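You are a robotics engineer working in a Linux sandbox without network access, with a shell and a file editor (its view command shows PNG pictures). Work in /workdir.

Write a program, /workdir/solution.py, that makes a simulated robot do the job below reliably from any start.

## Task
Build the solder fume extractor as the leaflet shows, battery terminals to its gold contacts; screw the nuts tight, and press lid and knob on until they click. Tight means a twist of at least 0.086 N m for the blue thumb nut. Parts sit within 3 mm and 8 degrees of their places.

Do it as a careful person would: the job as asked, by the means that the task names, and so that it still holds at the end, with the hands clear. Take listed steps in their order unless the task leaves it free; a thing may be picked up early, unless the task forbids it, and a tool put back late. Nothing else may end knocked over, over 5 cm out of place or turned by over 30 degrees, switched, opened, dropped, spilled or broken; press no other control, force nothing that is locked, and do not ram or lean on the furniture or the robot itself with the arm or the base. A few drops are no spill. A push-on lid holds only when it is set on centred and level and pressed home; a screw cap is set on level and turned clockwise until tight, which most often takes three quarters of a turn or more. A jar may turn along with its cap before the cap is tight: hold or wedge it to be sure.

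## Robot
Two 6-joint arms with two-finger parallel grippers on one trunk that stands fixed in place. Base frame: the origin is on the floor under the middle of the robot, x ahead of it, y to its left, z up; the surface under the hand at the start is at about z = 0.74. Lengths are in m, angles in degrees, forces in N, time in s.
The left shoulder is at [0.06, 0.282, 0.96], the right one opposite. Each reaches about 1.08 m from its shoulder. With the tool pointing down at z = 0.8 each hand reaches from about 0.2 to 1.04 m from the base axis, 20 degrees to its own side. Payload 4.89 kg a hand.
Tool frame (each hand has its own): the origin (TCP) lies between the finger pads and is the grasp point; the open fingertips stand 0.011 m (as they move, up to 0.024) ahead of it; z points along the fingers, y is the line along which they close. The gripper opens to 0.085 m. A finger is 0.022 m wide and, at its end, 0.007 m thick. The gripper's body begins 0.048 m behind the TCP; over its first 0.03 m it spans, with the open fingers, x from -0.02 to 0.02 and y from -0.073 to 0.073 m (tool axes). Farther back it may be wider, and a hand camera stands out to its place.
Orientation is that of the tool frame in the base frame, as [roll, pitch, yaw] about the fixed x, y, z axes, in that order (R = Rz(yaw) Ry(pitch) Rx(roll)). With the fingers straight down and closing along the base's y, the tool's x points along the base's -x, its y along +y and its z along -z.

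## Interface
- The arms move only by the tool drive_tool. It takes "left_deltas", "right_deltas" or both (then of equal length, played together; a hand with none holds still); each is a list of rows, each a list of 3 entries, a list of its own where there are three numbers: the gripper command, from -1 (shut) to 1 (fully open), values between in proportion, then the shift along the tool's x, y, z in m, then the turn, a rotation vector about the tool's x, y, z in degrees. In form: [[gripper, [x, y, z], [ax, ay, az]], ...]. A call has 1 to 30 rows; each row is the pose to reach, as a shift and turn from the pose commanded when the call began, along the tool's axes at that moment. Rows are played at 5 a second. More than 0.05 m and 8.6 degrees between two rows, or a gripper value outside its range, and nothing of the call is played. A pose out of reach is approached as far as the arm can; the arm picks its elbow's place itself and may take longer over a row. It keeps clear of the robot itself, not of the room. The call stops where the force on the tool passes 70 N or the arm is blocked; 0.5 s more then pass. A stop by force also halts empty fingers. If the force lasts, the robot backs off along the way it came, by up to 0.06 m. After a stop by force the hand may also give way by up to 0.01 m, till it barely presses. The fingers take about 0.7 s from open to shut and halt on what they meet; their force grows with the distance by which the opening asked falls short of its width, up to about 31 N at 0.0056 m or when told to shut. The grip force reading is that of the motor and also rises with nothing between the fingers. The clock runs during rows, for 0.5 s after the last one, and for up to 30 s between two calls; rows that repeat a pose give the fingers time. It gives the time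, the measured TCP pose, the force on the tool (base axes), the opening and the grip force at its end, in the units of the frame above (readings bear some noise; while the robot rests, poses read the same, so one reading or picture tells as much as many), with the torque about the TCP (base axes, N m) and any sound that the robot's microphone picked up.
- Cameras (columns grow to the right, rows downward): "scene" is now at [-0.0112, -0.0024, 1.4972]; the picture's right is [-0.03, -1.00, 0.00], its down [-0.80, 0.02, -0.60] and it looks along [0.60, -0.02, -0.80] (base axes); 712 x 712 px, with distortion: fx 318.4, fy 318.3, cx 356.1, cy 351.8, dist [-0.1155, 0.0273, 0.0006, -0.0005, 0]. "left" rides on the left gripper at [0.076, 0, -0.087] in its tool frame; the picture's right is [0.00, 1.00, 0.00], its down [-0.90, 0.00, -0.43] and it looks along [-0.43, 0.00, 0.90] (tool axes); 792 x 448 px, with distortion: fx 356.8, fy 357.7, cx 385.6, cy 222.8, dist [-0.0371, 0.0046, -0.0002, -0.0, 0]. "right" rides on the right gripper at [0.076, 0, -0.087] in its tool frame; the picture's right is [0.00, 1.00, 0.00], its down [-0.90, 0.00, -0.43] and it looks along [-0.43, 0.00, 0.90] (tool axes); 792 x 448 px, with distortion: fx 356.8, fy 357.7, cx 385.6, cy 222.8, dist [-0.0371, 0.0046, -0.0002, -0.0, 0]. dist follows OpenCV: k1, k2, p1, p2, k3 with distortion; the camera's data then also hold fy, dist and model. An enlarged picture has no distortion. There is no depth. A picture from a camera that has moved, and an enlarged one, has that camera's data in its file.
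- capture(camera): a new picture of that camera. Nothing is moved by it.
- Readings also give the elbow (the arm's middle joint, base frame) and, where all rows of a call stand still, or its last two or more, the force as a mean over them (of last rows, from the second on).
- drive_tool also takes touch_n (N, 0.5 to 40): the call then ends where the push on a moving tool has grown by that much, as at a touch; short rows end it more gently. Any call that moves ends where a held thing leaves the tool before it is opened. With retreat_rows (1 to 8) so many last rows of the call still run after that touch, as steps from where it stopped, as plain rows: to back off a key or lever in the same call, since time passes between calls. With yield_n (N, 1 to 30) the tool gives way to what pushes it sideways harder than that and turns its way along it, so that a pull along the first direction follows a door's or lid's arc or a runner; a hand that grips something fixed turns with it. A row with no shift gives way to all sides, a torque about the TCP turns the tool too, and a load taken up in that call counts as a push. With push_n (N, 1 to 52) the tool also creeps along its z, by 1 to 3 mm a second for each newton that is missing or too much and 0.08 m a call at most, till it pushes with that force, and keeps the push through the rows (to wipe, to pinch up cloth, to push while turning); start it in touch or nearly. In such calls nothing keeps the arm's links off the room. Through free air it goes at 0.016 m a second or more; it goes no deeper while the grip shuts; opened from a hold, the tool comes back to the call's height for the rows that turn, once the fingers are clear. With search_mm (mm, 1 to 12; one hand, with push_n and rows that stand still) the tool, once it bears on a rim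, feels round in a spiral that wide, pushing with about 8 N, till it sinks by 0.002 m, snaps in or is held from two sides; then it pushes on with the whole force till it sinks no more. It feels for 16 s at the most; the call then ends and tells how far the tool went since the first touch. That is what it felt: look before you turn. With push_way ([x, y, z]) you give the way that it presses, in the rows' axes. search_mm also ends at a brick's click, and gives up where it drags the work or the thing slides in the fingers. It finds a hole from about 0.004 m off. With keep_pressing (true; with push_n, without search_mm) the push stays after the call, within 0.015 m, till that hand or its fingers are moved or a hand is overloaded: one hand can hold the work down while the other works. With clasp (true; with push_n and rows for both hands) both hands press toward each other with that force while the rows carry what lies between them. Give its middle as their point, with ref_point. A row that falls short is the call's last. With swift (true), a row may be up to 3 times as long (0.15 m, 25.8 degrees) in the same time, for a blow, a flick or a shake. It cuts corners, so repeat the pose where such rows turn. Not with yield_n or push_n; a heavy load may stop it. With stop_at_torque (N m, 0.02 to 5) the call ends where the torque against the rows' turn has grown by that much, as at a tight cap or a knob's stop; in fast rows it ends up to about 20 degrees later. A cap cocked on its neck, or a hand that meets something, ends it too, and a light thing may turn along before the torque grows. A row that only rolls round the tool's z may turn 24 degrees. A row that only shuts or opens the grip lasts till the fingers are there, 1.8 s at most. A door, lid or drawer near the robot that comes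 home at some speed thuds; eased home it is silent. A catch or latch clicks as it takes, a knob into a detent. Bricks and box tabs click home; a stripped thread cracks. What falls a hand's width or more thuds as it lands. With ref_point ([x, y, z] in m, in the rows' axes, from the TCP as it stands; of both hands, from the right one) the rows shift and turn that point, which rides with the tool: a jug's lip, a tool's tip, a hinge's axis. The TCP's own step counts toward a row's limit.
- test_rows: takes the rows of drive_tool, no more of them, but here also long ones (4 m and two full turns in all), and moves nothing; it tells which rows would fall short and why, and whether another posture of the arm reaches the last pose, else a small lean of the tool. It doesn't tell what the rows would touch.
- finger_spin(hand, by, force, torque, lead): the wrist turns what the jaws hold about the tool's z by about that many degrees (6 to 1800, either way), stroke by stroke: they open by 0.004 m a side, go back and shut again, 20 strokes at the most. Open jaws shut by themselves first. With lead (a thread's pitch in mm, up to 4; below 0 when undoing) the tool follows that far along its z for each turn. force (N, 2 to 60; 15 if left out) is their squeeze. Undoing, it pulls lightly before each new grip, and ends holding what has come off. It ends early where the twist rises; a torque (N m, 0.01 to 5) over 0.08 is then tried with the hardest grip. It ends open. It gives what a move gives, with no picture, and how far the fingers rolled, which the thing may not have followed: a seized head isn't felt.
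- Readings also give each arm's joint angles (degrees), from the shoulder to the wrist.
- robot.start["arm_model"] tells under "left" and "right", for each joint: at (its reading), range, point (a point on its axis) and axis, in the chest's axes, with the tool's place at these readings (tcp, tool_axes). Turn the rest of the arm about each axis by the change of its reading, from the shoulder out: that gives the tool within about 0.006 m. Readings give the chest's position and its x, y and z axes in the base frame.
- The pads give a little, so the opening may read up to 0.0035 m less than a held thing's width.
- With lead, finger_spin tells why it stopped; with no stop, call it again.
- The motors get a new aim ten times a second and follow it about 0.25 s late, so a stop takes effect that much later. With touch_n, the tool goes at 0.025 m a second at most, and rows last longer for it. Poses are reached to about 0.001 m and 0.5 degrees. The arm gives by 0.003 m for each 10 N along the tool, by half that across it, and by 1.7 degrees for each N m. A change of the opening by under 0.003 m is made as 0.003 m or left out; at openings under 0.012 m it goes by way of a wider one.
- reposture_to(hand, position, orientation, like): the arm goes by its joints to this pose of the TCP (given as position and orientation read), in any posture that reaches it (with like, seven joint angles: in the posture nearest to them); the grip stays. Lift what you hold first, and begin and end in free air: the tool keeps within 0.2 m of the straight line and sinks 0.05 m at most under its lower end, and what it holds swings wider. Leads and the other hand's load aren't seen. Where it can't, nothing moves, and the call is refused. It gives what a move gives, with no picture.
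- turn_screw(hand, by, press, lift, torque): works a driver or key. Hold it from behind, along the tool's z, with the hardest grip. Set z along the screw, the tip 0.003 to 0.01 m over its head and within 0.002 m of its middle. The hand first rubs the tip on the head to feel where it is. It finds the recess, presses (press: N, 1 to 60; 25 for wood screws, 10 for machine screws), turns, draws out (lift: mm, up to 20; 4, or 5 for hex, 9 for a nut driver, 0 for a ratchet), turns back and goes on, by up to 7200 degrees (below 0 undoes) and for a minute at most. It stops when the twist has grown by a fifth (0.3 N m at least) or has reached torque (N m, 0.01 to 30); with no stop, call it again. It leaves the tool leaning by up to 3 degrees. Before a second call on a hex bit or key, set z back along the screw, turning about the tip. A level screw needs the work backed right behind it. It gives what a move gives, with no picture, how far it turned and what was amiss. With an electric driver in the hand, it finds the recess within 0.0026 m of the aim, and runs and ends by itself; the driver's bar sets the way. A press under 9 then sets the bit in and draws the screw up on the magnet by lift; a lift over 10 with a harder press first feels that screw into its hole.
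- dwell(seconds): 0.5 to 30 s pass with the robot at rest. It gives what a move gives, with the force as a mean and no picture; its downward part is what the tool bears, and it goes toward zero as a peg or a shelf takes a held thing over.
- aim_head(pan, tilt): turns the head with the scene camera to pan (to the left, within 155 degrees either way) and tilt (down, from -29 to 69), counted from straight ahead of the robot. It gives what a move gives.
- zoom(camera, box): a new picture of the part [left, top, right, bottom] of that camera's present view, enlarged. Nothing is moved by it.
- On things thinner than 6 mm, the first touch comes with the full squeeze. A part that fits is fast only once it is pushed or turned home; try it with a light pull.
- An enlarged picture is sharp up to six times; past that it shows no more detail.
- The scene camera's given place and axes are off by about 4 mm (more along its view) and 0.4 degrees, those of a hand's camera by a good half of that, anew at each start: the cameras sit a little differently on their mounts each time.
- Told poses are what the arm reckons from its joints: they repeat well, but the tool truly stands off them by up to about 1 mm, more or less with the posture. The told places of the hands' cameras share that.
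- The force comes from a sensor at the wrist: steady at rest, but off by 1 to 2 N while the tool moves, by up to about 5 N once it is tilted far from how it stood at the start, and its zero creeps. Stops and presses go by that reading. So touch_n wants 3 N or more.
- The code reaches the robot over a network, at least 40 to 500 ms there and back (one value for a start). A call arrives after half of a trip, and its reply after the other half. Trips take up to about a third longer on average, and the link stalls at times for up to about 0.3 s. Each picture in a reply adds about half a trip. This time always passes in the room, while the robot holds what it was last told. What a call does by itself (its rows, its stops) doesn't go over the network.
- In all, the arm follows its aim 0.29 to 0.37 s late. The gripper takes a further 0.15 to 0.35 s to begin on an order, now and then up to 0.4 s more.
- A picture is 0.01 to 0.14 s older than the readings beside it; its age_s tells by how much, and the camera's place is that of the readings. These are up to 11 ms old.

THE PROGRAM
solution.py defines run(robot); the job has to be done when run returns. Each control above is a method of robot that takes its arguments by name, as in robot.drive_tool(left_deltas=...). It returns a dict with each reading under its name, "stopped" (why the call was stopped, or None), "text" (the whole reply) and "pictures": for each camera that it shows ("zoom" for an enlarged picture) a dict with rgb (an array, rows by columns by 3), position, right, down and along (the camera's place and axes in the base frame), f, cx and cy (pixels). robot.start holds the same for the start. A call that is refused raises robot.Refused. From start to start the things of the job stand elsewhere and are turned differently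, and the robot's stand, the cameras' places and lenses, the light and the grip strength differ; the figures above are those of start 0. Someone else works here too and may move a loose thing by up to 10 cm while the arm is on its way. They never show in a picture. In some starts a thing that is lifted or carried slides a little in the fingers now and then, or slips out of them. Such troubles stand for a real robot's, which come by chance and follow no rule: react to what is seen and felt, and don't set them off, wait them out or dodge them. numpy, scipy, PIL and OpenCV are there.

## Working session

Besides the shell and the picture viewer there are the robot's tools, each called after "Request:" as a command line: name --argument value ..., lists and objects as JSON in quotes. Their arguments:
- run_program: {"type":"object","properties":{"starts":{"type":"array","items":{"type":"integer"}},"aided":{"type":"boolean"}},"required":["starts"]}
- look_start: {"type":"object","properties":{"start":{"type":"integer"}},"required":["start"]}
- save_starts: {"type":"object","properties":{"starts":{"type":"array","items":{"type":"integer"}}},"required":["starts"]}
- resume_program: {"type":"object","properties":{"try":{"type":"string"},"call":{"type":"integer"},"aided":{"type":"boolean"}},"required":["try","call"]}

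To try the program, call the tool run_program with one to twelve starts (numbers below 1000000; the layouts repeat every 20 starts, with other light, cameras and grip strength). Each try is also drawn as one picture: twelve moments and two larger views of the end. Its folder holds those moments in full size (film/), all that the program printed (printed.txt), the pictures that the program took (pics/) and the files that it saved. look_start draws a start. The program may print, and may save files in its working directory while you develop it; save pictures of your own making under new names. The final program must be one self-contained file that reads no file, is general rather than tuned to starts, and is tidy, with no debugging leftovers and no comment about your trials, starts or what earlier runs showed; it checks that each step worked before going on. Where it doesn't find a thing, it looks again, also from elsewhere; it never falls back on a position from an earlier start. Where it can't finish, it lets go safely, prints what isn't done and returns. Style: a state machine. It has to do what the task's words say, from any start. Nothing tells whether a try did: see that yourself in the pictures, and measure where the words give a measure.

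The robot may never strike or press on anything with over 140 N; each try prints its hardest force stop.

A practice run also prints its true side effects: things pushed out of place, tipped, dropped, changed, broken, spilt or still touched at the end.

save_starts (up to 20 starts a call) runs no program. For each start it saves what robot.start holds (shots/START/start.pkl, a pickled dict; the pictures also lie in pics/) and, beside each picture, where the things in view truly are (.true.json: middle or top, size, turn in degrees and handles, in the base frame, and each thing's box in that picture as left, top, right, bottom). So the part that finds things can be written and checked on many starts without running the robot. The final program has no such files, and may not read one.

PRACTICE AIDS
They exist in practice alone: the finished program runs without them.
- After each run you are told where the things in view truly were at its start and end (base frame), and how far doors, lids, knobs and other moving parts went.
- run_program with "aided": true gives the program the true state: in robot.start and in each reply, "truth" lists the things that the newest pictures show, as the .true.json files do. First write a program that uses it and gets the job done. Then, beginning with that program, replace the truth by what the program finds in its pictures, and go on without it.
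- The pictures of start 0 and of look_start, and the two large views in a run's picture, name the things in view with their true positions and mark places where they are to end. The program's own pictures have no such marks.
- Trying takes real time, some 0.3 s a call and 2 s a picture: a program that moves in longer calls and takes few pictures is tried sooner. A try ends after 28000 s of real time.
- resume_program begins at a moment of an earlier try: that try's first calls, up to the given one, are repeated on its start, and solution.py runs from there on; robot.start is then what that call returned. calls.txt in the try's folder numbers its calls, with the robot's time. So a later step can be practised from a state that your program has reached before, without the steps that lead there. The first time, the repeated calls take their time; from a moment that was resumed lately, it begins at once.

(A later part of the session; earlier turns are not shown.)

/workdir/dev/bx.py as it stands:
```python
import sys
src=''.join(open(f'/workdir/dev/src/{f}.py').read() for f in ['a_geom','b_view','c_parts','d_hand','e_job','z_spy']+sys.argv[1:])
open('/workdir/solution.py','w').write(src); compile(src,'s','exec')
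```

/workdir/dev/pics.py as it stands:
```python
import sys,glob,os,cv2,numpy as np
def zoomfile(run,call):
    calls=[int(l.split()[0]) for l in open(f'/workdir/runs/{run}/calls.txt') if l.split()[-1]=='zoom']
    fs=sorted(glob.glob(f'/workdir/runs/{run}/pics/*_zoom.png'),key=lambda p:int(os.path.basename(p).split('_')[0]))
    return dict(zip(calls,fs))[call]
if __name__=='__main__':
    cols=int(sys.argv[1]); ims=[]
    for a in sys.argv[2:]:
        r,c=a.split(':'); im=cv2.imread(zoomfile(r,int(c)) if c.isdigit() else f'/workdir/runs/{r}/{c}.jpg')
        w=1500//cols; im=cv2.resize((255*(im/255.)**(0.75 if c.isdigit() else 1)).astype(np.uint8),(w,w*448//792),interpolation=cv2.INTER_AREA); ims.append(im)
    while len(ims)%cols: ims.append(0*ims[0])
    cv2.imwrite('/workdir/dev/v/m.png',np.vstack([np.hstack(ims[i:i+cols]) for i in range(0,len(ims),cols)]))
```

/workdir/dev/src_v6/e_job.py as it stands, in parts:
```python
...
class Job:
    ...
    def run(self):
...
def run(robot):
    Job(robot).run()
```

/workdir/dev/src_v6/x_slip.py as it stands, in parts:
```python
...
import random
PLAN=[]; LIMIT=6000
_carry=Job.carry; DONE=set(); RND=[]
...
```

View /workdir/dev/v/leaf.png

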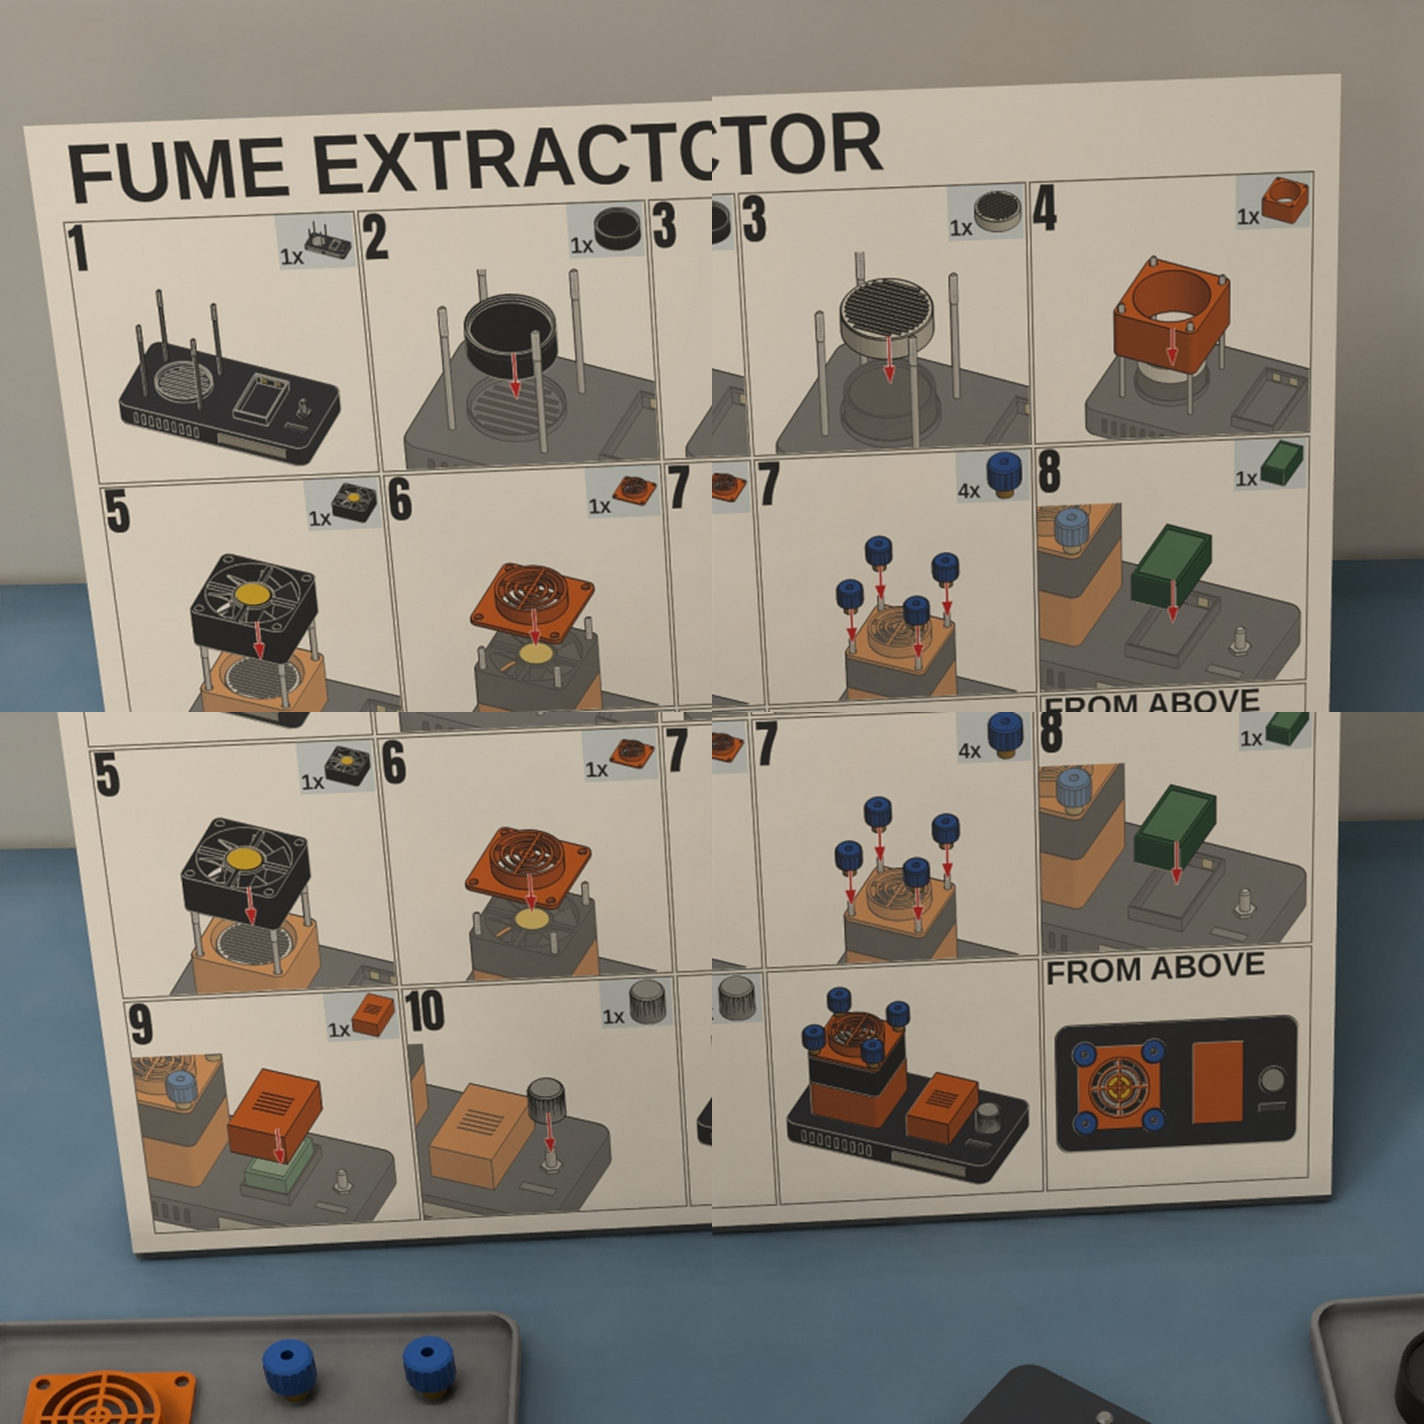

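```bash
cd /workdir/dev; python3 - <<'E'
import subprocess
args=[]
for s in range(100,112):
    calls=[int(l.split()[0]) for l in open(f'/workdir/runs/021_start{s}/calls.txt') if l.split()[-1]=='zoom']
    args.append(f'021_start{s}:{calls[-2]}')
subprocess.run(['python3','pics.py','3',*args])
E
```

```text
(no output)
```

View /workdir/dev/v/m.png

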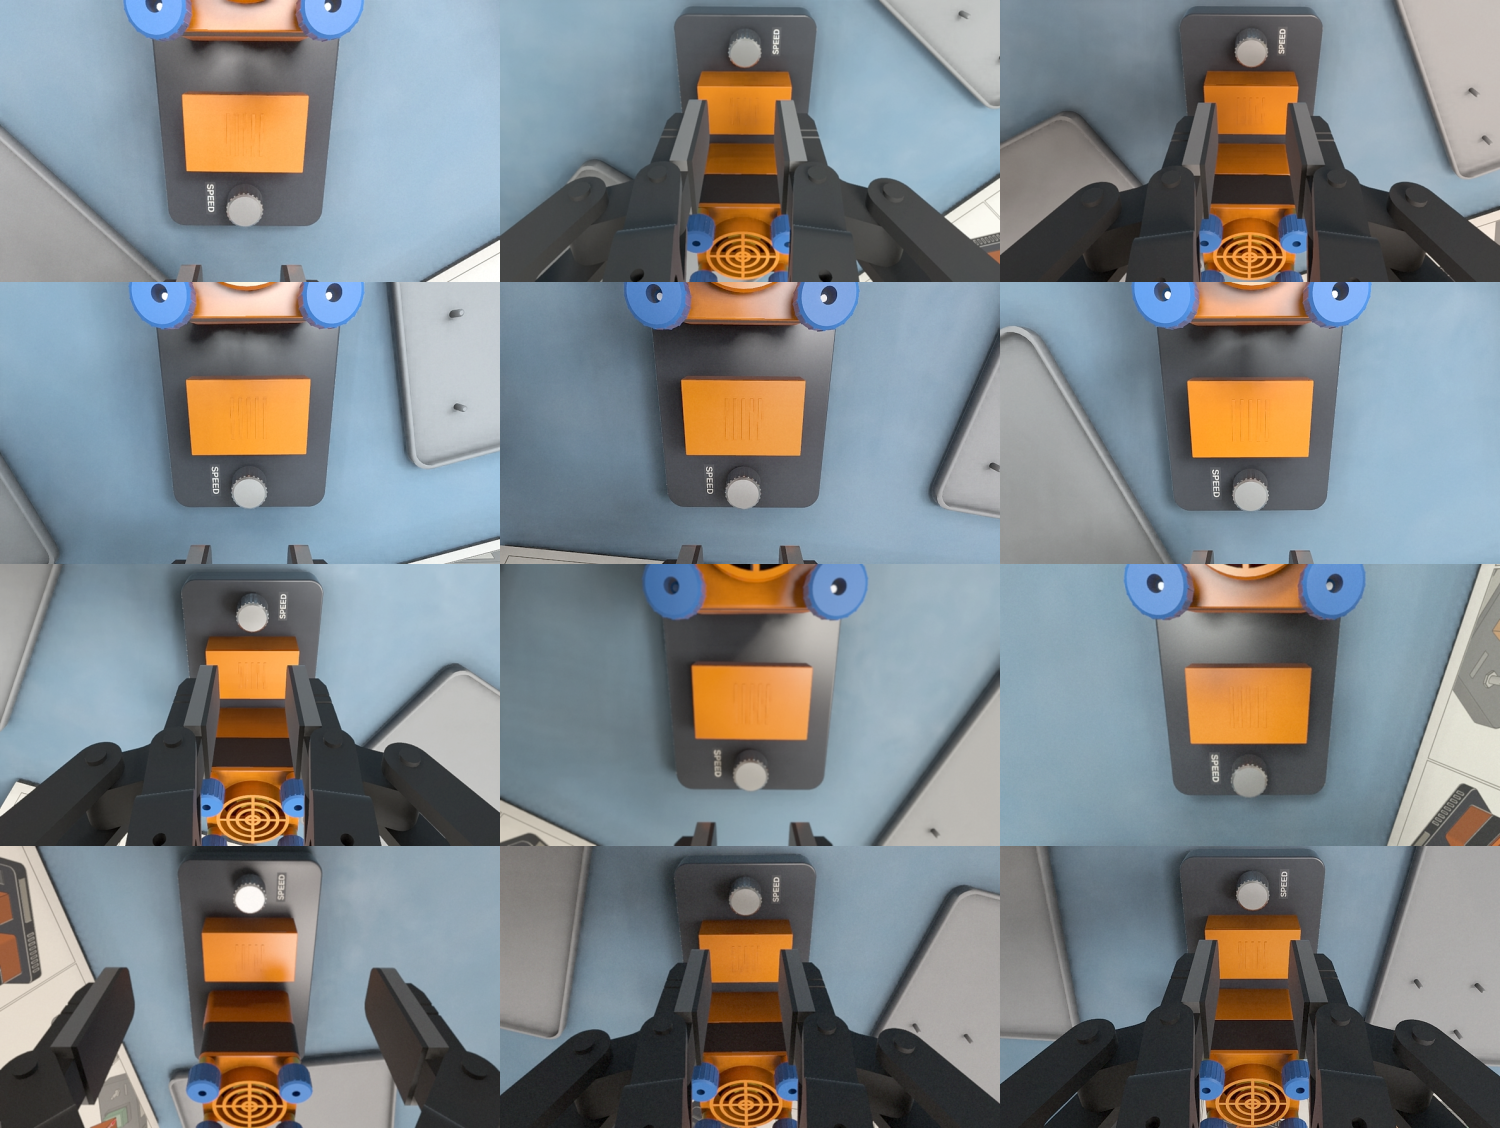

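```bash
cd /workdir/dev; sed -i 's/LIMIT=6000/LIMIT=7000/' src/x_slip.py; python3 bx.py x_slip; cat sumdrop.py
```

```text
import sys,glob,re
for d in sorted(glob.glob(f'/workdir/runs/{sys.argv[1]}_*')):
    print('==',d.split('/')[-1])
    for l in open(d+'/log.txt'):
        l=l.rstrip()
        if l.startswith(('DROP','END','SCOUT','RETRY','TAMP')): print(l[:90])
        elif l.startswith('  !!') : print(l[:120])
        elif 'EXAMINED' in l: print('  ',re.sub(r'\] \[.*?\] tilt','] tilt',l.strip())[:130])
        elif l.startswith('   take'): print('  ',re.sub(r'\[.*\] slant','slant',l.strip()))
```

Request:
run_program --starts '[132,133,134,135,136,137,138,139]' --aided true

```text
start 132: the program ran to its end; ended at 1177 s after 372 calls; force stops 0; side effects: none; picture: runs/022_start132/film.png
truly, at the start (base frame, m): extractor base middle [0.641, -0.014, 0.787], turned 89.0 degrees; carbon filter middle [0.715, -0.224, 0.752], turned -91.0 degrees; dust filter middle [0.713, -0.306, 0.751], turned -91.0 degrees; fan duct middle [0.597, 0.239, 0.76], turned -90.0 degrees; extractor fan middle [0.597, 0.145, 0.756], turned -90.0 degrees; finger guard middle [0.701, 0.239, 0.75], turned -90.0 degrees; nine volt battery middle [0.609, -0.212, 0.752], turned -91.0 degrees; battery lid middle [0.608, -0.276, 0.754], turned -91.0 degrees; speed knob middle [0.606, -0.338, 0.752], turned -91.0 degrees; blue thumb nut middle [0.672, 0.173, 0.754], turned -90.0 degrees; blue thumb nut middle [0.722, 0.173, 0.754], turned -90.0 degrees; blue thumb nut middle [0.672, 0.123, 0.754], turned -90.0 degrees; blue thumb nut middle [0.722, 0.123, 0.754], turned -90.0 degrees; filter parts tray middle [0.656, -0.275, 0.746], turned -91.0 degrees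; fan parts tray middle [0.649, 0.192, 0.746], turned -90.0 degrees; orange workshop t-shirt middle [0.659, -0.539, 0.776], its own corners (two of the hem, then the upper outer ends) [[0.663, -0.458, 0.742], [0.682, -0.534, 0.741], [0.561, -0.555, 0.741], [0.732, -0.478, 0.743]], the middle of its top edge [0.607, -0.629, 0.742], 17% lying open
truly, at the end (base frame, m): extractor base middle [0.641, -0.014, 0.787], turned 89.0 degrees; fan duct middle [0.64, -0.057, 0.778], turned -91.0 degrees; extractor fan middle [0.64, -0.056, 0.806], turned -91.0 degrees; finger guard middle [0.64, -0.056, 0.825], turned 179.0 degrees; battery lid middle [0.642, 0.016, 0.773], turned -91.0 degrees; speed knob middle [0.642, 0.056, 0.774], turned 0.0 degrees; blue thumb nut middle [0.665, -0.081, 0.832], turned -118.0 degrees; blue thumb nut middle [0.722, 0.173, 0.754], turned -90.0 degrees; blue thumb nut middle [0.672, 0.123, 0.754], turned -90.0 degrees; blue thumb nut middle [0.722, 0.123, 0.754], turned -90.0 degrees; orange workshop t-shirt middle [0.659, -0.539, 0.776], its own corners (two of the hem, then the upper outer ends) [[0.663, -0.458, 0.742], [0.682, -0.534, 0.741], [0.561, -0.555, 0.741], [0.732, -0.478, 0.743]], the middle of its top edge [0.607, -0.629, 0.742], 17% lying open; yellow plug middle [0.477, 0.635, 0.746], turned -90.0 degrees; filter parts tray middle [0.656, -0.275, 0.746], turned -91.0 degrees; fan parts tray middle [0.649, 0.192, 0.746], turned -90.0 degrees
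carbon filter: a close look doesn't show it
dust filter: let fall for practice
finger guard: let fall for practice
speed knob: let fall for practice
The fume extractor is built.

start 133: the program ran to its end; ended at 1473 s after 413 calls; force stops 0; side effects: none; picture: runs/022_start133/film.png
truly, at the start (base frame, m): extractor base middle [0.644, -0.124, 0.787], turned 9.0 degrees; carbon filter middle [0.707, -0.25, 0.752], turned -90.0 degrees; dust filter middle [0.707, -0.332, 0.751], turned -90.0 degrees; fan duct middle [0.612, 0.197, 0.76], turned -92.0 degrees; extractor fan middle [0.609, 0.103, 0.756], turned -92.0 degrees; finger guard middle [0.716, 0.194, 0.75], turned -92.0 degrees; nine volt battery middle [0.609, -0.233, 0.752], turned -143.0 degrees; battery lid middle [0.601, -0.304, 0.754], turned -90.0 degrees; speed knob middle [0.601, -0.366, 0.752], turned -90.0 degrees; blue thumb nut middle [0.685, 0.129, 0.754], turned -92.0 degrees; blue thumb nut middle [0.735, 0.127, 0.754], turned -92.0 degrees; blue thumb nut middle [0.684, 0.079, 0.754], turned -92.0 degrees; blue thumb nut middle [0.734, 0.077, 0.754], turned -92.0 degrees; filter parts tray middle [0.649, -0.302, 0.746], turned -90.0 degrees; fan parts tray middle [0.662, 0.148, 0.746], turned -92.0 degrees; fume extractor leaflet middle [0.925, -0.038, 0.873], turned -89.0 degrees
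truly, at the end (base frame, m): extractor base middle [0.644, -0.125, 0.787], turned 9.0 degrees; carbon filter middle [0.602, -0.132, 0.77], turned -61.0 degrees; dust filter middle [0.602, -0.132, 0.782], turned -81.0 degrees; fan duct middle [0.602, -0.132, 0.778], turned -81.0 degrees; extractor fan middle [0.602, -0.132, 0.806], turned -81.0 degrees; finger guard middle [0.602, -0.132, 0.825], turned 99.0 degrees; nine volt battery middle [0.673, -0.12, 0.77], turned 10.0 degrees; battery lid middle [0.674, -0.12, 0.773], turned -171.0 degrees; speed knob middle [0.713, -0.114, 0.774], turned -90.0 degrees; blue thumb nut middle [0.685, 0.129, 0.754], turned -94.0 degrees; blue thumb nut middle [0.735, 0.127, 0.754], turned -92.0 degrees; blue thumb nut middle [0.582, -0.161, 0.832], turned -114.0 degrees; blue thumb nut middle [0.734, 0.077, 0.754], turned -92.0 degrees; yellow plug middle [0.477, 0.585, 0.746], turned -90.0 degrees; orange workshop t-shirt middle [0.659, -0.589, 0.776], its own corners (two of the hem, then the upper outer ends) [[0.663, -0.508, 0.742], [0.682, -0.584, 0.741], [0.561, -0.605, 0.741], [0.732, -0.528, 0.743]], the middle of its top edge [0.607, -0.679, 0.742], 17% lying open; filter parts tray middle [0.649, -0.302, 0.746], turned -90.0 degrees
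carbon filter: let fall for practice
fan: let fall for practice
finger guard: let fall for practice
finger guard: a finger met something on the way down
speed knob: a close look doesn't show it
The fume extractor is built.

start 134: the program ran to its end; ended at 1232 s after 412 calls; force stops 0; side effects: none; picture: runs/022_start134/film.png
truly, at the start (base frame, m): extractor base middle [0.619, -0.04, 0.787], turned -17.0 degrees; carbon filter middle [0.657, -0.2, 0.752], turned -90.0 degrees; dust filter middle [0.657, -0.282, 0.751], turned -90.0 degrees; fan duct middle [0.547, 0.239, 0.76], turned -90.0 degrees; extractor fan middle [0.547, 0.145, 0.756], turned -90.0 degrees; finger guard middle [0.651, 0.239, 0.75], turned -90.0 degrees; nine volt battery middle [0.551, -0.19, 0.752], turned -90.0 degrees; battery lid middle [0.551, -0.254, 0.754], turned -90.0 degrees; speed knob middle [0.551, -0.316, 0.752], turned -90.0 degrees; blue thumb nut middle [0.622, 0.173, 0.754], turned -90.0 degrees; blue thumb nut middle [0.672, 0.173, 0.754], turned -90.0 degrees; blue thumb nut middle [0.622, 0.123, 0.754], turned -90.0 degrees; blue thumb nut middle [0.672, 0.123, 0.754], turned -90.0 degrees; filter parts tray middle [0.599, -0.252, 0.746], turned -90.0 degrees; fan parts tray middle [0.599, 0.192, 0.746], turned -90.0 degrees; orange workshop t-shirt middle [0.609, -0.539, 0.776], its own corners (two of the hem, then the upper outer ends) [[0.613, -0.458, 0.742], [0.632, -0.534, 0.741], [0.511, -0.555, 0.741], [0.682, -0.478, 0.743]], the middle of its top edge [0.557, -0.629, 0.742], 17% lying open
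truly, at the end (base frame, m): extractor base middle [0.618, -0.041, 0.787], turned -18.0 degrees; fan duct middle [0.579, -0.029, 0.778], turned -107.0 degrees; extractor fan middle [0.579, -0.029, 0.806], turned -107.0 degrees; finger guard middle [0.579, -0.029, 0.825], turned -107.0 degrees; battery lid middle [0.647, -0.05, 0.773], turned -18.0 degrees; speed knob middle [0.685, -0.062, 0.774], turned -106.0 degrees; blue thumb nut middle [0.622, 0.173, 0.754], turned -90.0 degrees; blue thumb nut middle [0.672, 0.173, 0.754], turned -90.0 degrees; blue thumb nut middle [0.547, -0.045, 0.832], turned 127.0 degrees; blue thumb nut middle [0.672, 0.123, 0.754], turned -90.0 degrees; orange workshop t-shirt middle [0.609, -0.539, 0.776], its own corners (two of the hem, then the upper outer ends) [[0.613, -0.458, 0.742], [0.632, -0.534, 0.741], [0.511, -0.555, 0.741], [0.682, -0.478, 0.743]], the middle of its top edge [0.557, -0.629, 0.742], 17% lying open; yellow plug middle [0.427, 0.635, 0.746], turned -90.0 degrees; filter parts tray middle [0.599, -0.252, 0.746], turned -90.0 degrees; fan parts tray middle [0.599, 0.192, 0.746], turned -90.0 degrees
fan duct: let fall for practice
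thumb nut: let fall for practice
battery: let fall for practice
The fume extractor is built.

start 135: the program ran to its end; ended at 1174 s after 412 calls; force stops 0; side effects: none; picture: runs/022_start135/film.png
truly, at the start (base frame, m): extractor base middle [0.581, -0.019, 0.787], turned -144.0 degrees; carbon filter middle [0.654, -0.218, 0.752], turned -84.0 degrees; dust filter middle [0.662, -0.3, 0.751], turned -84.0 degrees; fan duct middle [0.547, 0.239, 0.76], turned -90.0 degrees; extractor fan middle [0.547, 0.145, 0.756], turned -90.0 degrees; finger guard middle [0.651, 0.239, 0.75], turned -90.0 degrees; nine volt battery middle [0.588, -0.208, 0.752], turned 48.0 degrees; battery lid middle [0.554, -0.282, 0.754], turned -84.0 degrees; speed knob middle [0.56, -0.344, 0.752], turned -84.0 degrees; blue thumb nut middle [0.622, 0.173, 0.754], turned -90.0 degrees; blue thumb nut middle [0.672, 0.173, 0.754], turned -90.0 degrees; blue thumb nut middle [0.622, 0.123, 0.754], turned -90.0 degrees; blue thumb nut middle [0.672, 0.123, 0.754], turned -90.0 degrees; filter parts tray middle [0.602, -0.276, 0.746], turned -84.0 degrees; fume extractor leaflet middle [0.853, -0.005, 0.873], turned -91.0 degrees; fan parts tray middle [0.599, 0.192, 0.746], turned -90.0 degrees
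truly, at the end (base frame, m): extractor base middle [0.581, -0.017, 0.787], turned -143.0 degrees; carbon filter middle [0.614, 0.008, 0.77], turned 2.0 degrees; fan duct middle [0.614, 0.008, 0.778], turned -54.0 degrees; extractor fan middle [0.614, 0.008, 0.806], turned -53.0 degrees; finger guard middle [0.614, 0.008, 0.825], turned -53.0 degrees; nine volt battery middle [0.556, -0.035, 0.77], turned -143.0 degrees; battery lid middle [0.557, -0.035, 0.773], turned 36.0 degrees; speed knob middle [0.525, -0.059, 0.774], turned -43.0 degrees; blue thumb nut middle [0.622, 0.173, 0.754], turned -90.0 degrees; blue thumb nut middle [0.672, 0.173, 0.754], turned -90.0 degrees; blue thumb nut middle [0.619, 0.043, 0.832], turned -134.0 degrees; blue thumb nut middle [0.672, 0.123, 0.754], turned -90.0 degrees; orange workshop t-shirt middle [0.609, -0.539, 0.776], its own corners (two of the hem, then the upper outer ends) [[0.613, -0.458, 0.742], [0.632, -0.534, 0.741], [0.511, -0.555, 0.741], [0.682, -0.478, 0.743]], the middle of its top edge [0.557, -0.629, 0.742], 17% lying open; yellow plug middle [0.427, 0.635, 0.746], turned -90.0 degrees; filter parts tray middle [0.602, -0.276, 0.746], turned -84.0 degrees; fan parts tray middle [0.599, 0.192, 0.746], turned -90.0 degrees
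carbon filter: let fall for practice
dust filter: let fall for practice
fan: a close look doesn't show it
fan: let fall for practice
fan: the base isn't where it was
The fume extractor is built.

start 136: the program ran to its end; ended at 2202 s after 683 calls; force stops 0; side effects: none; picture: runs/022_start136/film.png
truly, at the start (base frame, m): extractor base middle [0.586, -0.026, 0.787], turned -157.0 degrees; carbon filter middle [0.663, -0.21, 0.752], turned -95.0 degrees; dust filter middle [0.656, -0.292, 0.751], turned -95.0 degrees; fan duct middle [0.545, 0.234, 0.76], turned -85.0 degrees; extractor fan middle [0.554, 0.14, 0.756], turned -85.0 degrees; finger guard middle [0.649, 0.243, 0.75], turned -85.0 degrees; nine volt battery middle [0.558, -0.191, 0.752], turned -95.0 degrees; battery lid middle [0.553, -0.254, 0.754], turned -95.0 degrees; speed knob middle [0.547, -0.316, 0.752], turned -95.0 degrees; blue thumb nut middle [0.626, 0.175, 0.754], turned -85.0 degrees; blue thumb nut middle [0.676, 0.18, 0.754], turned -85.0 degrees; blue thumb nut middle [0.631, 0.125, 0.754], turned -85.0 degrees; blue thumb nut middle [0.68, 0.13, 0.754], turned -85.0 degrees; filter parts tray middle [0.601, -0.257, 0.746], turned -95.0 degrees; fan parts tray middle [0.601, 0.192, 0.746], turned -85.0 degrees; fume extractor leaflet middle [0.833, -0.06, 0.873], turned -90.0 degrees
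truly, at the end (base frame, m): extractor base middle [0.586, -0.024, 0.787], turned -157.0 degrees; fan duct middle [0.625, -0.008, 0.778], turned -67.0 degrees; extractor fan middle [0.624, -0.008, 0.806], turned -67.0 degrees; finger guard middle [0.624, -0.008, 0.825], turned -67.0 degrees; battery lid middle [0.558, -0.036, 0.773], turned -156.0 degrees; speed knob middle [0.521, -0.052, 0.774], turned -77.0 degrees; blue thumb nut middle [0.626, 0.175, 0.754], turned -85.0 degrees; blue thumb nut middle [0.676, 0.18, 0.754], turned -85.0 degrees; blue thumb nut middle [0.631, 0.125, 0.754], turned -85.0 degrees; blue thumb nut middle [0.637, 0.025, 0.832], turned -141.0 degrees; orange workshop t-shirt middle [0.609, -0.539, 0.776], its own corners (two of the hem, then the upper outer ends) [[0.613, -0.458, 0.742], [0.632, -0.534, 0.741], [0.511, -0.555, 0.741], [0.682, -0.478, 0.743]], the middle of its top edge [0.557, -0.629, 0.742], 17% lying open; yellow plug middle [0.427, 0.635, 0.746], turned -90.0 degrees; filter parts tray middle [0.601, -0.257, 0.746], turned -95.0 degrees; fan parts tray middle [0.601, 0.192, 0.746], turned -85.0 degrees
carbon filter: let fall for practice
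carbon filter: the base isn't where it was
carbon filter: the base isn't where it was
carbon filter: the base isn't where it was
carbon filter: the base isn't in sight
carbon filter: the base isn't where it was
carbon filter: the base isn't where it was
carbon filter: it isn't where it was
finger guard: let fall for practice
battery lid: let fall for practice
The fume extractor is built.

start 137: the program ran to its end; ended at 967 s after 365 calls; force stops 0; side effects: none; picture: runs/022_start137/film.png
truly, at the start (base frame, m): extractor base middle [0.611, -0.109, 0.787], turned -163.0 degrees; carbon filter middle [0.707, -0.25, 0.752], turned -90.0 degrees; dust filter middle [0.707, -0.332, 0.751], turned -90.0 degrees; fan duct middle [0.611, 0.192, 0.76], turned -89.0 degrees; extractor fan middle [0.612, 0.098, 0.756], turned -89.0 degrees; finger guard middle [0.715, 0.193, 0.75], turned -89.0 degrees; nine volt battery middle [0.601, -0.24, 0.752], turned -90.0 degrees; battery lid middle [0.601, -0.304, 0.754], turned -90.0 degrees; speed knob middle [0.601, -0.366, 0.752], turned -90.0 degrees; blue thumb nut middle [0.687, 0.127, 0.754], turned -89.0 degrees; blue thumb nut middle [0.737, 0.128, 0.754], turned -89.0 degrees; blue thumb nut middle [0.687, 0.077, 0.754], turned -89.0 degrees; blue thumb nut middle [0.737, 0.078, 0.754], turned -89.0 degrees; filter parts tray middle [0.649, -0.302, 0.746], turned -90.0 degrees; fan parts tray middle [0.663, 0.146, 0.746], turned -89.0 degrees; fume extractor leaflet middle [0.883, 0.019, 0.873], turned -90.0 degrees
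truly, at the end (base frame, m): extractor base middle [0.611, -0.108, 0.787], turned -163.0 degrees; carbon filter middle [0.651, -0.096, 0.77], turned -72.0 degrees; dust filter middle [0.651, -0.096, 0.782], turned -73.0 degrees; fan duct middle [0.651, -0.096, 0.778], turned 107.0 degrees; extractor fan middle [0.652, -0.097, 0.806], turned -73.0 degrees; finger guard middle [0.652, -0.097, 0.825], turned -73.0 degrees; nine volt battery middle [0.582, -0.117, 0.77], turned -162.0 degrees; battery lid middle [0.583, -0.117, 0.773], turned -163.0 degrees; speed knob middle [0.544, -0.129, 0.774], turned -74.0 degrees; blue thumb nut middle [0.715, -0.012, 0.749], turned 33.0 degrees; blue thumb nut middle [0.737, 0.128, 0.754], turned -89.0 degrees; blue thumb nut middle [0.668, -0.064, 0.832], turned -109.0 degrees; blue thumb nut middle [0.737, 0.078, 0.754], turned -89.0 degrees; yellow plug middle [0.477, 0.585, 0.746], turned -90.0 degrees; orange workshop t-shirt middle [0.659, -0.589, 0.776], its own corners (two of the hem, then the upper outer ends) [[0.663, -0.508, 0.742], [0.682, -0.584, 0.741], [0.561, -0.605, 0.741], [0.732, -0.528, 0.743]], the middle of its top edge [0.607, -0.679, 0.742], 17% lying open; filter parts tray middle [0.649, -0.302, 0.746], turned -90.0 degrees
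carbon filter: let fall for practice
fan duct: a close look doesn't show it
fan duct: let fall for practice
thumb nut: let fall for practice
The fume extractor is built.

start 138: the program ran to its end; ended at 952 s after 312 calls; force stops 0; side effects: none; picture: runs/022_start138/film.png
truly, at the start (base frame, m): extractor base middle [0.707, 0.018, 0.787], turned -93.0 degrees; carbon filter middle [0.757, -0.15, 0.752], turned -90.0 degrees; dust filter middle [0.757, -0.232, 0.751], turned -90.0 degrees; fan duct middle [0.647, 0.289, 0.76], turned -90.0 degrees; extractor fan middle [0.647, 0.195, 0.756], turned -90.0 degrees; finger guard middle [0.751, 0.289, 0.75], turned -90.0 degrees; nine volt battery middle [0.683, -0.14, 0.752], turned -46.0 degrees; battery lid middle [0.651, -0.204, 0.754], turned -90.0 degrees; speed knob middle [0.651, -0.266, 0.752], turned -90.0 degrees; blue thumb nut middle [0.722, 0.223, 0.754], turned -90.0 degrees; blue thumb nut middle [0.772, 0.223, 0.754], turned -90.0 degrees; blue thumb nut middle [0.722, 0.173, 0.754], turned -90.0 degrees; blue thumb nut middle [0.772, 0.173, 0.754], turned -90.0 degrees; fan parts tray middle [0.699, 0.242, 0.746], turned -90.0 degrees; filter parts tray middle [0.699, -0.202, 0.746], turned -90.0 degrees
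truly, at the end (base frame, m): extractor base middle [0.706, 0.019, 0.787], turned -93.0 degrees; carbon filter middle [0.708, 0.061, 0.77], turned -92.0 degrees; fan duct middle [0.708, 0.061, 0.778], turned -3.0 degrees; extractor fan middle [0.708, 0.06, 0.806], turned -92.0 degrees; finger guard middle [0.707, 0.06, 0.825], turned -93.0 degrees; battery lid middle [0.704, -0.011, 0.773], turned 87.0 degrees; speed knob middle [0.702, -0.051, 0.774], turned 0.0 degrees; blue thumb nut middle [0.722, 0.223, 0.754], turned -90.0 degrees; blue thumb nut middle [0.772, 0.223, 0.754], turned -90.0 degrees; blue thumb nut middle [0.684, 0.087, 0.832], turned -126.0 degrees; blue thumb nut middle [0.772, 0.173, 0.754], turned -90.0 degrees; orange workshop t-shirt middle [0.709, -0.489, 0.776], its own corners (two of the hem, then the upper outer ends) [[0.713, -0.408, 0.742], [0.732, -0.484, 0.741], [0.611, -0.505, 0.741], [0.782, -0.428, 0.743]], the middle of its top edge [0.657, -0.579, 0.742], 17% lying open; yellow plug middle [0.527, 0.685, 0.746], turned -90.0 degrees; fan parts tray middle [0.699, 0.242, 0.746], turned -90.0 degrees
fan duct: let fall for practice
finger guard: let fall for practice
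speed knob: let fall for practice
The fume extractor is built.

start 139: the program ran to its end; ended at 1742 s after 496 calls; force stops 0; side effects: none; picture: runs/022_start139/film.png
truly, at the start (base frame, m): extractor base middle [0.574, -0.051, 0.787], turned 0.0 degrees; carbon filter middle [0.66, -0.269, 0.752], turned -92.0 degrees; dust filter middle [0.656, -0.351, 0.751], turned -92.0 degrees; fan duct middle [0.557, 0.2, 0.76], turned -93.0 degrees; extractor fan middle [0.551, 0.106, 0.756], turned -93.0 degrees; finger guard middle [0.661, 0.193, 0.75], turned -93.0 degrees; nine volt battery middle [0.549, -0.303, 0.752], turned 178.0 degrees; battery lid middle [0.599, -0.321, 0.754], turned 3.0 degrees; speed knob middle [0.549, -0.38, 0.752], turned -92.0 degrees; blue thumb nut middle [0.628, 0.129, 0.754], turned -93.0 degrees; blue thumb nut middle [0.678, 0.126, 0.754], turned -93.0 degrees; blue thumb nut middle [0.625, 0.079, 0.754], turned -93.0 degrees; blue thumb nut middle [0.675, 0.076, 0.754], turned -93.0 degrees; fan parts tray middle [0.606, 0.15, 0.746], turned -93.0 degrees; filter parts tray middle [0.599, -0.319, 0.746], turned -92.0 degrees; fume extractor leaflet middle [0.876, -0.038, 0.873], turned -89.0 degrees
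truly, at the end (base frame, m): extractor base middle [0.573, -0.052, 0.787], turned 0.0 degrees; fan duct middle [0.532, -0.051, 0.778], turned -90.0 degrees; extractor fan middle [0.532, -0.052, 0.806], turned -90.0 degrees; finger guard middle [0.531, -0.052, 0.825], turned -90.0 degrees; battery lid middle [0.603, -0.052, 0.773], turned 0.0 degrees; speed knob middle [0.643, -0.052, 0.774], turned -96.0 degrees; blue thumb nut middle [0.628, 0.129, 0.754], turned -93.0 degrees; blue thumb nut middle [0.678, 0.126, 0.754], turned -93.0 degrees; blue thumb nut middle [0.506, -0.077, 0.832], turned -131.0 degrees; blue thumb nut middle [0.675, 0.076, 0.754], turned -93.0 degrees; yellow plug middle [0.427, 0.585, 0.746], turned -90.0 degrees; filter parts tray middle [0.599, -0.319, 0.746], turned -92.0 degrees; orange workshop t-shirt middle [0.609, -0.589, 0.776], its own corners (two of the hem, then the upper outer ends) [[0.613, -0.508, 0.742], [0.632, -0.584, 0.741], [0.511, -0.605, 0.741], [0.682, -0.528, 0.743]], the middle of its top edge [0.557, -0.679, 0.742], 17% lying open; fan parts tray middle [0.606, 0.15, 0.746], turned -93.0 degrees
carbon filter: let fall for practice
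dust filter: a close look doesn't show it
fan duct: let fall for practice
battery: let fall for practice
battery: the right hand was stopped: stopped in row 28 (right hand): the held thing left the tool; the commanded pose is now the measured one
The fume extractor is built.
```

```bash
cd /workdir/dev; cp final_v6.py ../solution.py; python3 sumdrop.py 022 | cut -c1-120; grep -c leant ../runs/022*/log.txt
```

```text
== 022_start132
  !! Trouble("a close look doesn't show it")
DROP dust filter call 70 [ 713. -307.  855.]
   EXAMINED 81 0.99 [ 703.6 -266.9  743.3] tilt 1 truth d 0.7 tilt 0 at [0.703, -0.267, 0.751] real 623
DROP finger guard call 186 [645. -30. 884.]
   EXAMINED 196 0.94 [634.8  32.6 782.9] tilt 171 truth d 1.3 tilt 171 at [0.636, 0.032, 0.776] real 1182
   take left slant 9 yaw 83 width 59.7 rest tilt 180 room 13.7 tray 1
   EXAMINED 216 0.89 [439.   60.3 753. ] tilt 180 truth d 1.3 tilt 179 at [0.44, 0.061, 0.747] real 1438
   take left slant 34 yaw -10 width 59.7 rest tilt 76 room 140.6 tray 0
   EXAMINED 238 0.87 [443.3  81.9 740.2] tilt 0 truth d 1.8 tilt 0 at [0.445, 0.082, 0.746] real 1619
DROP speed knob call 356 [643.  55. 838.]
TAMP speed knob call 362 t 1146 real 2280
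END 0 left; t 1176.5 real 2315
== 022_start133
DROP carbon filter call 34 [ 598. -131.  774.]
   EXAMINED 44 0.16 [ 609.6 -103.6  824.6] tilt 90 truth d 56.8 tilt 7 at [0.6, -0.131, 0.772] real 437
   EXAMINED 48 0.30 [ 622.1 -126.4  826.7] tilt 72 truth d 64.5 tilt 7 at [0.6, -0.131, 0.772] real 558
   EXAMINED 59 0.18 [ 574.5 -176.4  788.2] tilt 177 truth d 53.1 tilt 7 at [0.6, -0.131, 0.772] real 973
   EXAMINED 63 0.32 [ 578.9 -193.6  793.6] tilt 89 truth d 63.4 tilt 7 at [0.6, -0.131, 0.772] real 1054
   EXAMINED 67 0.19 [673.6 -83.6 785.3] tilt 115 truth d 85.5 tilt 7 at [0.6, -0.131, 0.772] real 1142
   EXAMINED 73 0.57 [ 596.8 -130.5  761.5] tilt 14 truth d 3.2 tilt 7 at [0.6, -0.131, 0.772] real 1346
   take right slant 10 yaw -78 width 46.0 rest tilt 0 room 2.8 tray 0
   EXAMINED 93 0.90 [444.  -58.5 740.1] tilt 1 truth d 1.0 tilt 0 at [0.445, -0.058, 0.748] real 1549
DROP fan call 192 [ 604. -130.  858.]
DROP finger guard call 209 [679.  86. 884.]
   EXAMINED 220 0.85 [671.6  91.7 757.2] tilt 20 truth d 1.6 tilt 20 at [0.669, 0.092, 0.764] real 2046
   take left slant 20 yaw -3 width 43.9 rest tilt 0 room 7.3 tray 1
  !! Trouble('a finger met something on the way down')
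   EXAMINED 235 0.85 [672.2  89.8 757.7] tilt 20 truth d 2.0 tilt 20 at [0.669, 0.09, 0.764] real 2246
   take left slant 20 yaw -89 width 43.9 rest tilt 0 room 5.9 tray 1
   EXAMINED 256 0.85 [447.2  60.9 740.4] tilt 0 truth d 1.8 tilt 0 at [0.446, 0.06, 0.746] real 2383
  !! Trouble("a close look doesn't show it")
END 0 left; t 1473.1 real 3057
== 022_start134
DROP fan duct call 100 [544. 239. 876.]
   EXAMINED 111 0.99 [544.6 239.7 743.8] tilt 0 truth d 1.5 tilt 0 at [0.546, 0.239, 0.76] real 635
DROP thumb nut call 196 [599.  76. 874.]
   EXAMINED 207 0.78 [631.2  40.4 748.5] tilt 91 truth d 1.8 tilt 90 at [0.624, 0.035, 0.749] real 999
   take left slant 15 yaw 30 width 17.7 rest tilt 90 room 7.2 tray 1
   EXAMINED 227 0.80 [420.9  74.9 748.5] tilt 90 truth d 2.1 tilt 90 at [0.421, 0.064, 0.749] real 1152
   take left slant 20 yaw 80 width 17.7 rest tilt 0 room 67.8 tray 0
   EXAMINED 248 0.81 [416.6  60.9 739.1] tilt 0 truth d 1.8 tilt 0 at [0.418, 0.06, 0.75] real 1339
DROP battery call 293 [645. -49. 836.]
   EXAMINED 303 0.91 [642.2 -46.  767.1] tilt 24 truth d 0.9 tilt 24 at [0.646, -0.048, 0.775] real 2056
   take right slant 24 yaw -24 width 45.1 rest tilt 0 room 7.9 tray 0
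   EXAMINED 325 0.91 [418.5 -59.8 739.7] tilt 1 truth d 0.8 tilt 0 at [0.419, -0.06, 0.749] real 2288
TAMP speed knob call 401 t 1203 real 2515
END 0 left; t 1231.6 real 2553
== 022_start135
DROP carbon filter call 33 [ 655. -218.  882.]
   EXAMINED 44 0.90 [ 654.4 -216.1  744.2] tilt 0 truth d 0.4 tilt 0 at [0.654, -0.216, 0.752] real 497
DROP dust filter call 81 [ 637. -132.  883.]
   EXAMINED 92 0.99 [ 632.6 -120.   740.5] tilt 1 truth d 1.2 tilt 0 at [0.632, -0.12, 0.747] real 837
RETRY fan duct call 156 t 441 real 1017
  !! Trouble("a close look doesn't show it")
DROP fan call 196 [579. 206. 855.]
   EXAMINED 207 0.99 [580.8 203.8 744. ] tilt 0 truth d 1.4 tilt 0 at [0.58, 0.205, 0.756] real 1527
  !! Trouble("the base isn't where it was")
SCOUT fan call 217 t 642 real 1571
RETRY fan call 242 t 701 real 1667
TAMP speed knob call 402 t 1146 real 2342
END 0 left; t 1173.5 real 2377
== 022_start136
DROP carbon filter call 34 [622.  -7. 824.]
  !! Trouble("the base isn't where it was")
SCOUT carbon filter call 58 t 133 real 340
   EXAMINED 92 0.25 [550.5 104.1 736.3] tilt 45 truth d 145.0 tilt 6 at [0.627, -0.009, 0.772] real 815
   EXAMINED 96 0.24 [599.6 -21.1 819.3] tilt 89 truth d 52.2 tilt 6 at [0.627, -0.009, 0.772] real 927
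   EXAMINED 100 0.55 [624.5  -8.2 761.9] tilt 3 truth d 3.1 tilt 6 at [0.627, -0.009, 0.772] real 996
  !! Trouble("the base isn't where it was")
SCOUT carbon filter call 112 t 408 real 1041
  !! Trouble("the base isn't where it was")
SCOUT carbon filter call 145 t 503 real 1239
  !! Trouble("the base isn't in sight")
SCOUT carbon filter call 168 t 600 real 1411
  !! Trouble("the base isn't where it was")
SCOUT carbon filter call 205 t 719 real 1601
  !! Trouble("the base isn't where it was")
SCOUT carbon filter call 235 t 838 real 1741
  !! Trouble("it isn't where it was")
SCOUT carbon filter call 272 t 940 real 1934
DROP finger guard call 411 [631.  47. 884.]
   EXAMINED 421 0.91 [627.2  72.9 760.3] tilt 168 truth d 1.0 tilt 169 at [0.627, 0.072, 0.753] real 2345
   take left slant 15 yaw -107 width 59.7 rest tilt 180 room 5.8 tray 1
   EXAMINED 442 0.88 [387.   60.4 753.3] tilt 180 truth d 1.3 tilt 180 at [0.386, 0.06, 0.746] real 2466
   take left slant 34 yaw -11 width 59.7 rest tilt 76 room 106.6 tray 0
   EXAMINED 463 0.87 [392.   83.6 739.6] tilt 0 truth d 1.1 tilt 0 at [0.391, 0.083, 0.746] real 2578
DROP battery lid call 565 [ 556. -118.  881.]
   EXAMINED 576 0.85 [ 636.  -138.8  758. ] tilt 90 truth d 1.1 tilt 90 at [0.637, -0.129, 0.758] real 3284
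   take right slant 0 yaw -1 width 21.0 rest tilt 90 room 8.6 tray 1
   EXAMINED 597 0.78 [374.9 -61.7 757.6] tilt 90 truth d 0.4 tilt 90 at [0.385, -0.06, 0.758] real 3465
   take right slant 25 yaw -170 width 58.7 rest tilt 0 room 15.3 tray 0
   EXAMINED 619 0.95 [385.5 -60.7 739.6] tilt 0 truth d 0.5 tilt 0 at [0.386, -0.061, 0.75] real 3650
TAMP speed knob call 673 t 2176 real 3831
END 0 left; t 2202.0 real 3867
== 022_start137
DROP carbon filter call 33 [653. -95. 791.]
  !! Trouble("a close look doesn't show it")
DROP fan duct call 95 [648. -37. 876.]
   EXAMINED 105 0.92 [583.5  11.  770. ] tilt 90 truth d 1.4 tilt 90 at [0.571, -0.001, 0.77] real 778
   take left slant 30 yaw 46 width 59.7 rest tilt 0 room 7.5 tray 1
   EXAMINED 125 0.97 [412.8  60.  740.9] tilt 0 truth d 1.2 tilt 0 at [0.412, 0.06, 0.756] real 986
RETRY fan duct call 145 t 415 real 1058
DROP thumb nut call 226 [674. -10. 875.]
   EXAMINED 236 0.83 [688.1  77.7 744.5] tilt 0 truth d 1.4 tilt 0 at [0.687, 0.077, 0.754] real 1386
TAMP speed knob call 355 t 944 real 2009
END 0 left; t 967.4 real 2040
== 022_start138
DROP fan duct call 94 [698.  86. 877.]
   EXAMINED 104 0.96 [697.8  89.4 778.4] tilt 33 truth d 0.9 tilt 33 at [0.696, 0.098, 0.792] real 668
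   take left slant 31 yaw -9 width 59.7 rest tilt 0 room 6.6 tray 0
   EXAMINED 125 1.00 [509.4  60.1 739.7] tilt 0 truth d 0.7 tilt 0 at [0.51, 0.06, 0.756] real 873
DROP finger guard call 180 [708.  60. 859.]
DROP speed knob call 296 [703. -52. 802.]
TAMP speed knob call 302 t 919 real 1668
END 0 left; t 951.4 real 1713
== 022_start139
DROP carbon filter call 33 [559. -97. 883.]
   EXAMINED 43 0.26 [560.7 -51.4 826.5] tilt 71 truth d 86.3 tilt 52 at [0.57, -0.107, 0.763] real 487
   EXAMINED 47 0.14 [511.7  83.9 787. ] tilt 150 truth d 201.4 tilt 52 at [0.57, -0.107, 0.763] real 570
   EXAMINED 51 0.17 [589.2 -53.7 770.5] tilt 44 truth d 58.0 tilt 52 at [0.57, -0.107, 0.763] real 650
   EXAMINED 62 0.32 [568.8 -51.5 797.2] tilt 76 truth d 65.5 tilt 52 at [0.57, -0.107, 0.763] real 1032
   EXAMINED 66 0.25 [589.3 -57.6 772. ] tilt 45 truth d 55.2 tilt 52 at [0.57, -0.107, 0.763] real 1093
   EXAMINED 72 0.46 [ 567.2 -100.3  760.7] tilt 57 truth d 3.3 tilt 52 at [0.57, -0.107, 0.763] real 1339
   EXAMINED 76 0.68 [569.1 -99.7 757.3] tilt 52 truth d 1.6 tilt 52 at [0.57, -0.107, 0.763] real 1451
   take right slant 13 yaw 81 width 46.0 rest tilt 0 room 8.8 tray 1
   EXAMINED 97 0.95 [372.6 -55.6 740.1] tilt 0 truth d 1.4 tilt 0 at [0.373, -0.057, 0.748] real 1625
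  !! Trouble("a close look doesn't show it")
DROP fan duct call 179 [547.  88. 877.]
   EXAMINED 190 0.99 [546.2   7.1 755.4] tilt 30 truth d 1.3 tilt 150 at [0.545, 0.015, 0.769] real 2059
   take left slant 10 yaw -90 width 59.7 rest tilt 0 room 10.6 tray 1
   EXAMINED 211 0.99 [377.3  58.9 740.3] tilt 0 truth d 1.4 tilt 180 at [0.376, 0.059, 0.756] real 2204
DROP battery call 348 [ 553. -280.  879.]
   EXAMINED 359 0.26 [ 513.5 -320.   756.1] tilt 64 truth d 6.4 tilt 90 at [0.522, -0.31, 0.757] real 2914
   EXAMINED 370 0.32 [ 519.5 -312.7  769.6] tilt 179 truth d 5.5 tilt 90 at [0.522, -0.31, 0.757] real 3035
   EXAMINED 382 0.52 [ 525.5 -301.7  757.2] tilt 92 truth d 0.9 tilt 90 at [0.522, -0.31, 0.757] real 3233
   take right slant 2 yaw -28 width 17.3 rest tilt 90 room 6.5 tray 1
   EXAMINED 402 0.57 [379.8 -56.8 753.9] tilt 92 truth d 1.1 tilt 90 at [0.372, -0.059, 0.753] real 3378
   take right slant 22 yaw 10 width 45.1 rest tilt 0 room 103.0 tray 0
  !! Trouble('the right hand was stopped: stopped in row 28 (right hand): the held thing left the tool; the commanded po
   EXAMINED 420 0.91 [372.7 -90.8 740.4] tilt 1 truth d 2.2 tilt 0 at [0.374, -0.092, 0.748] real 3565
END 0 left; t 1741.7 real 3799
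../runs/022_start132/log.txt:0
../runs/022_start133/log.txt:0
../runs/022_start134/log.txt:0
../runs/022_start135/log.txt:0
../runs/022_start136/log.txt:0
../runs/022_start137/log.txt:0
../runs/022_start138/log.txt:0
../runs/022_start139/log.txt:0
```

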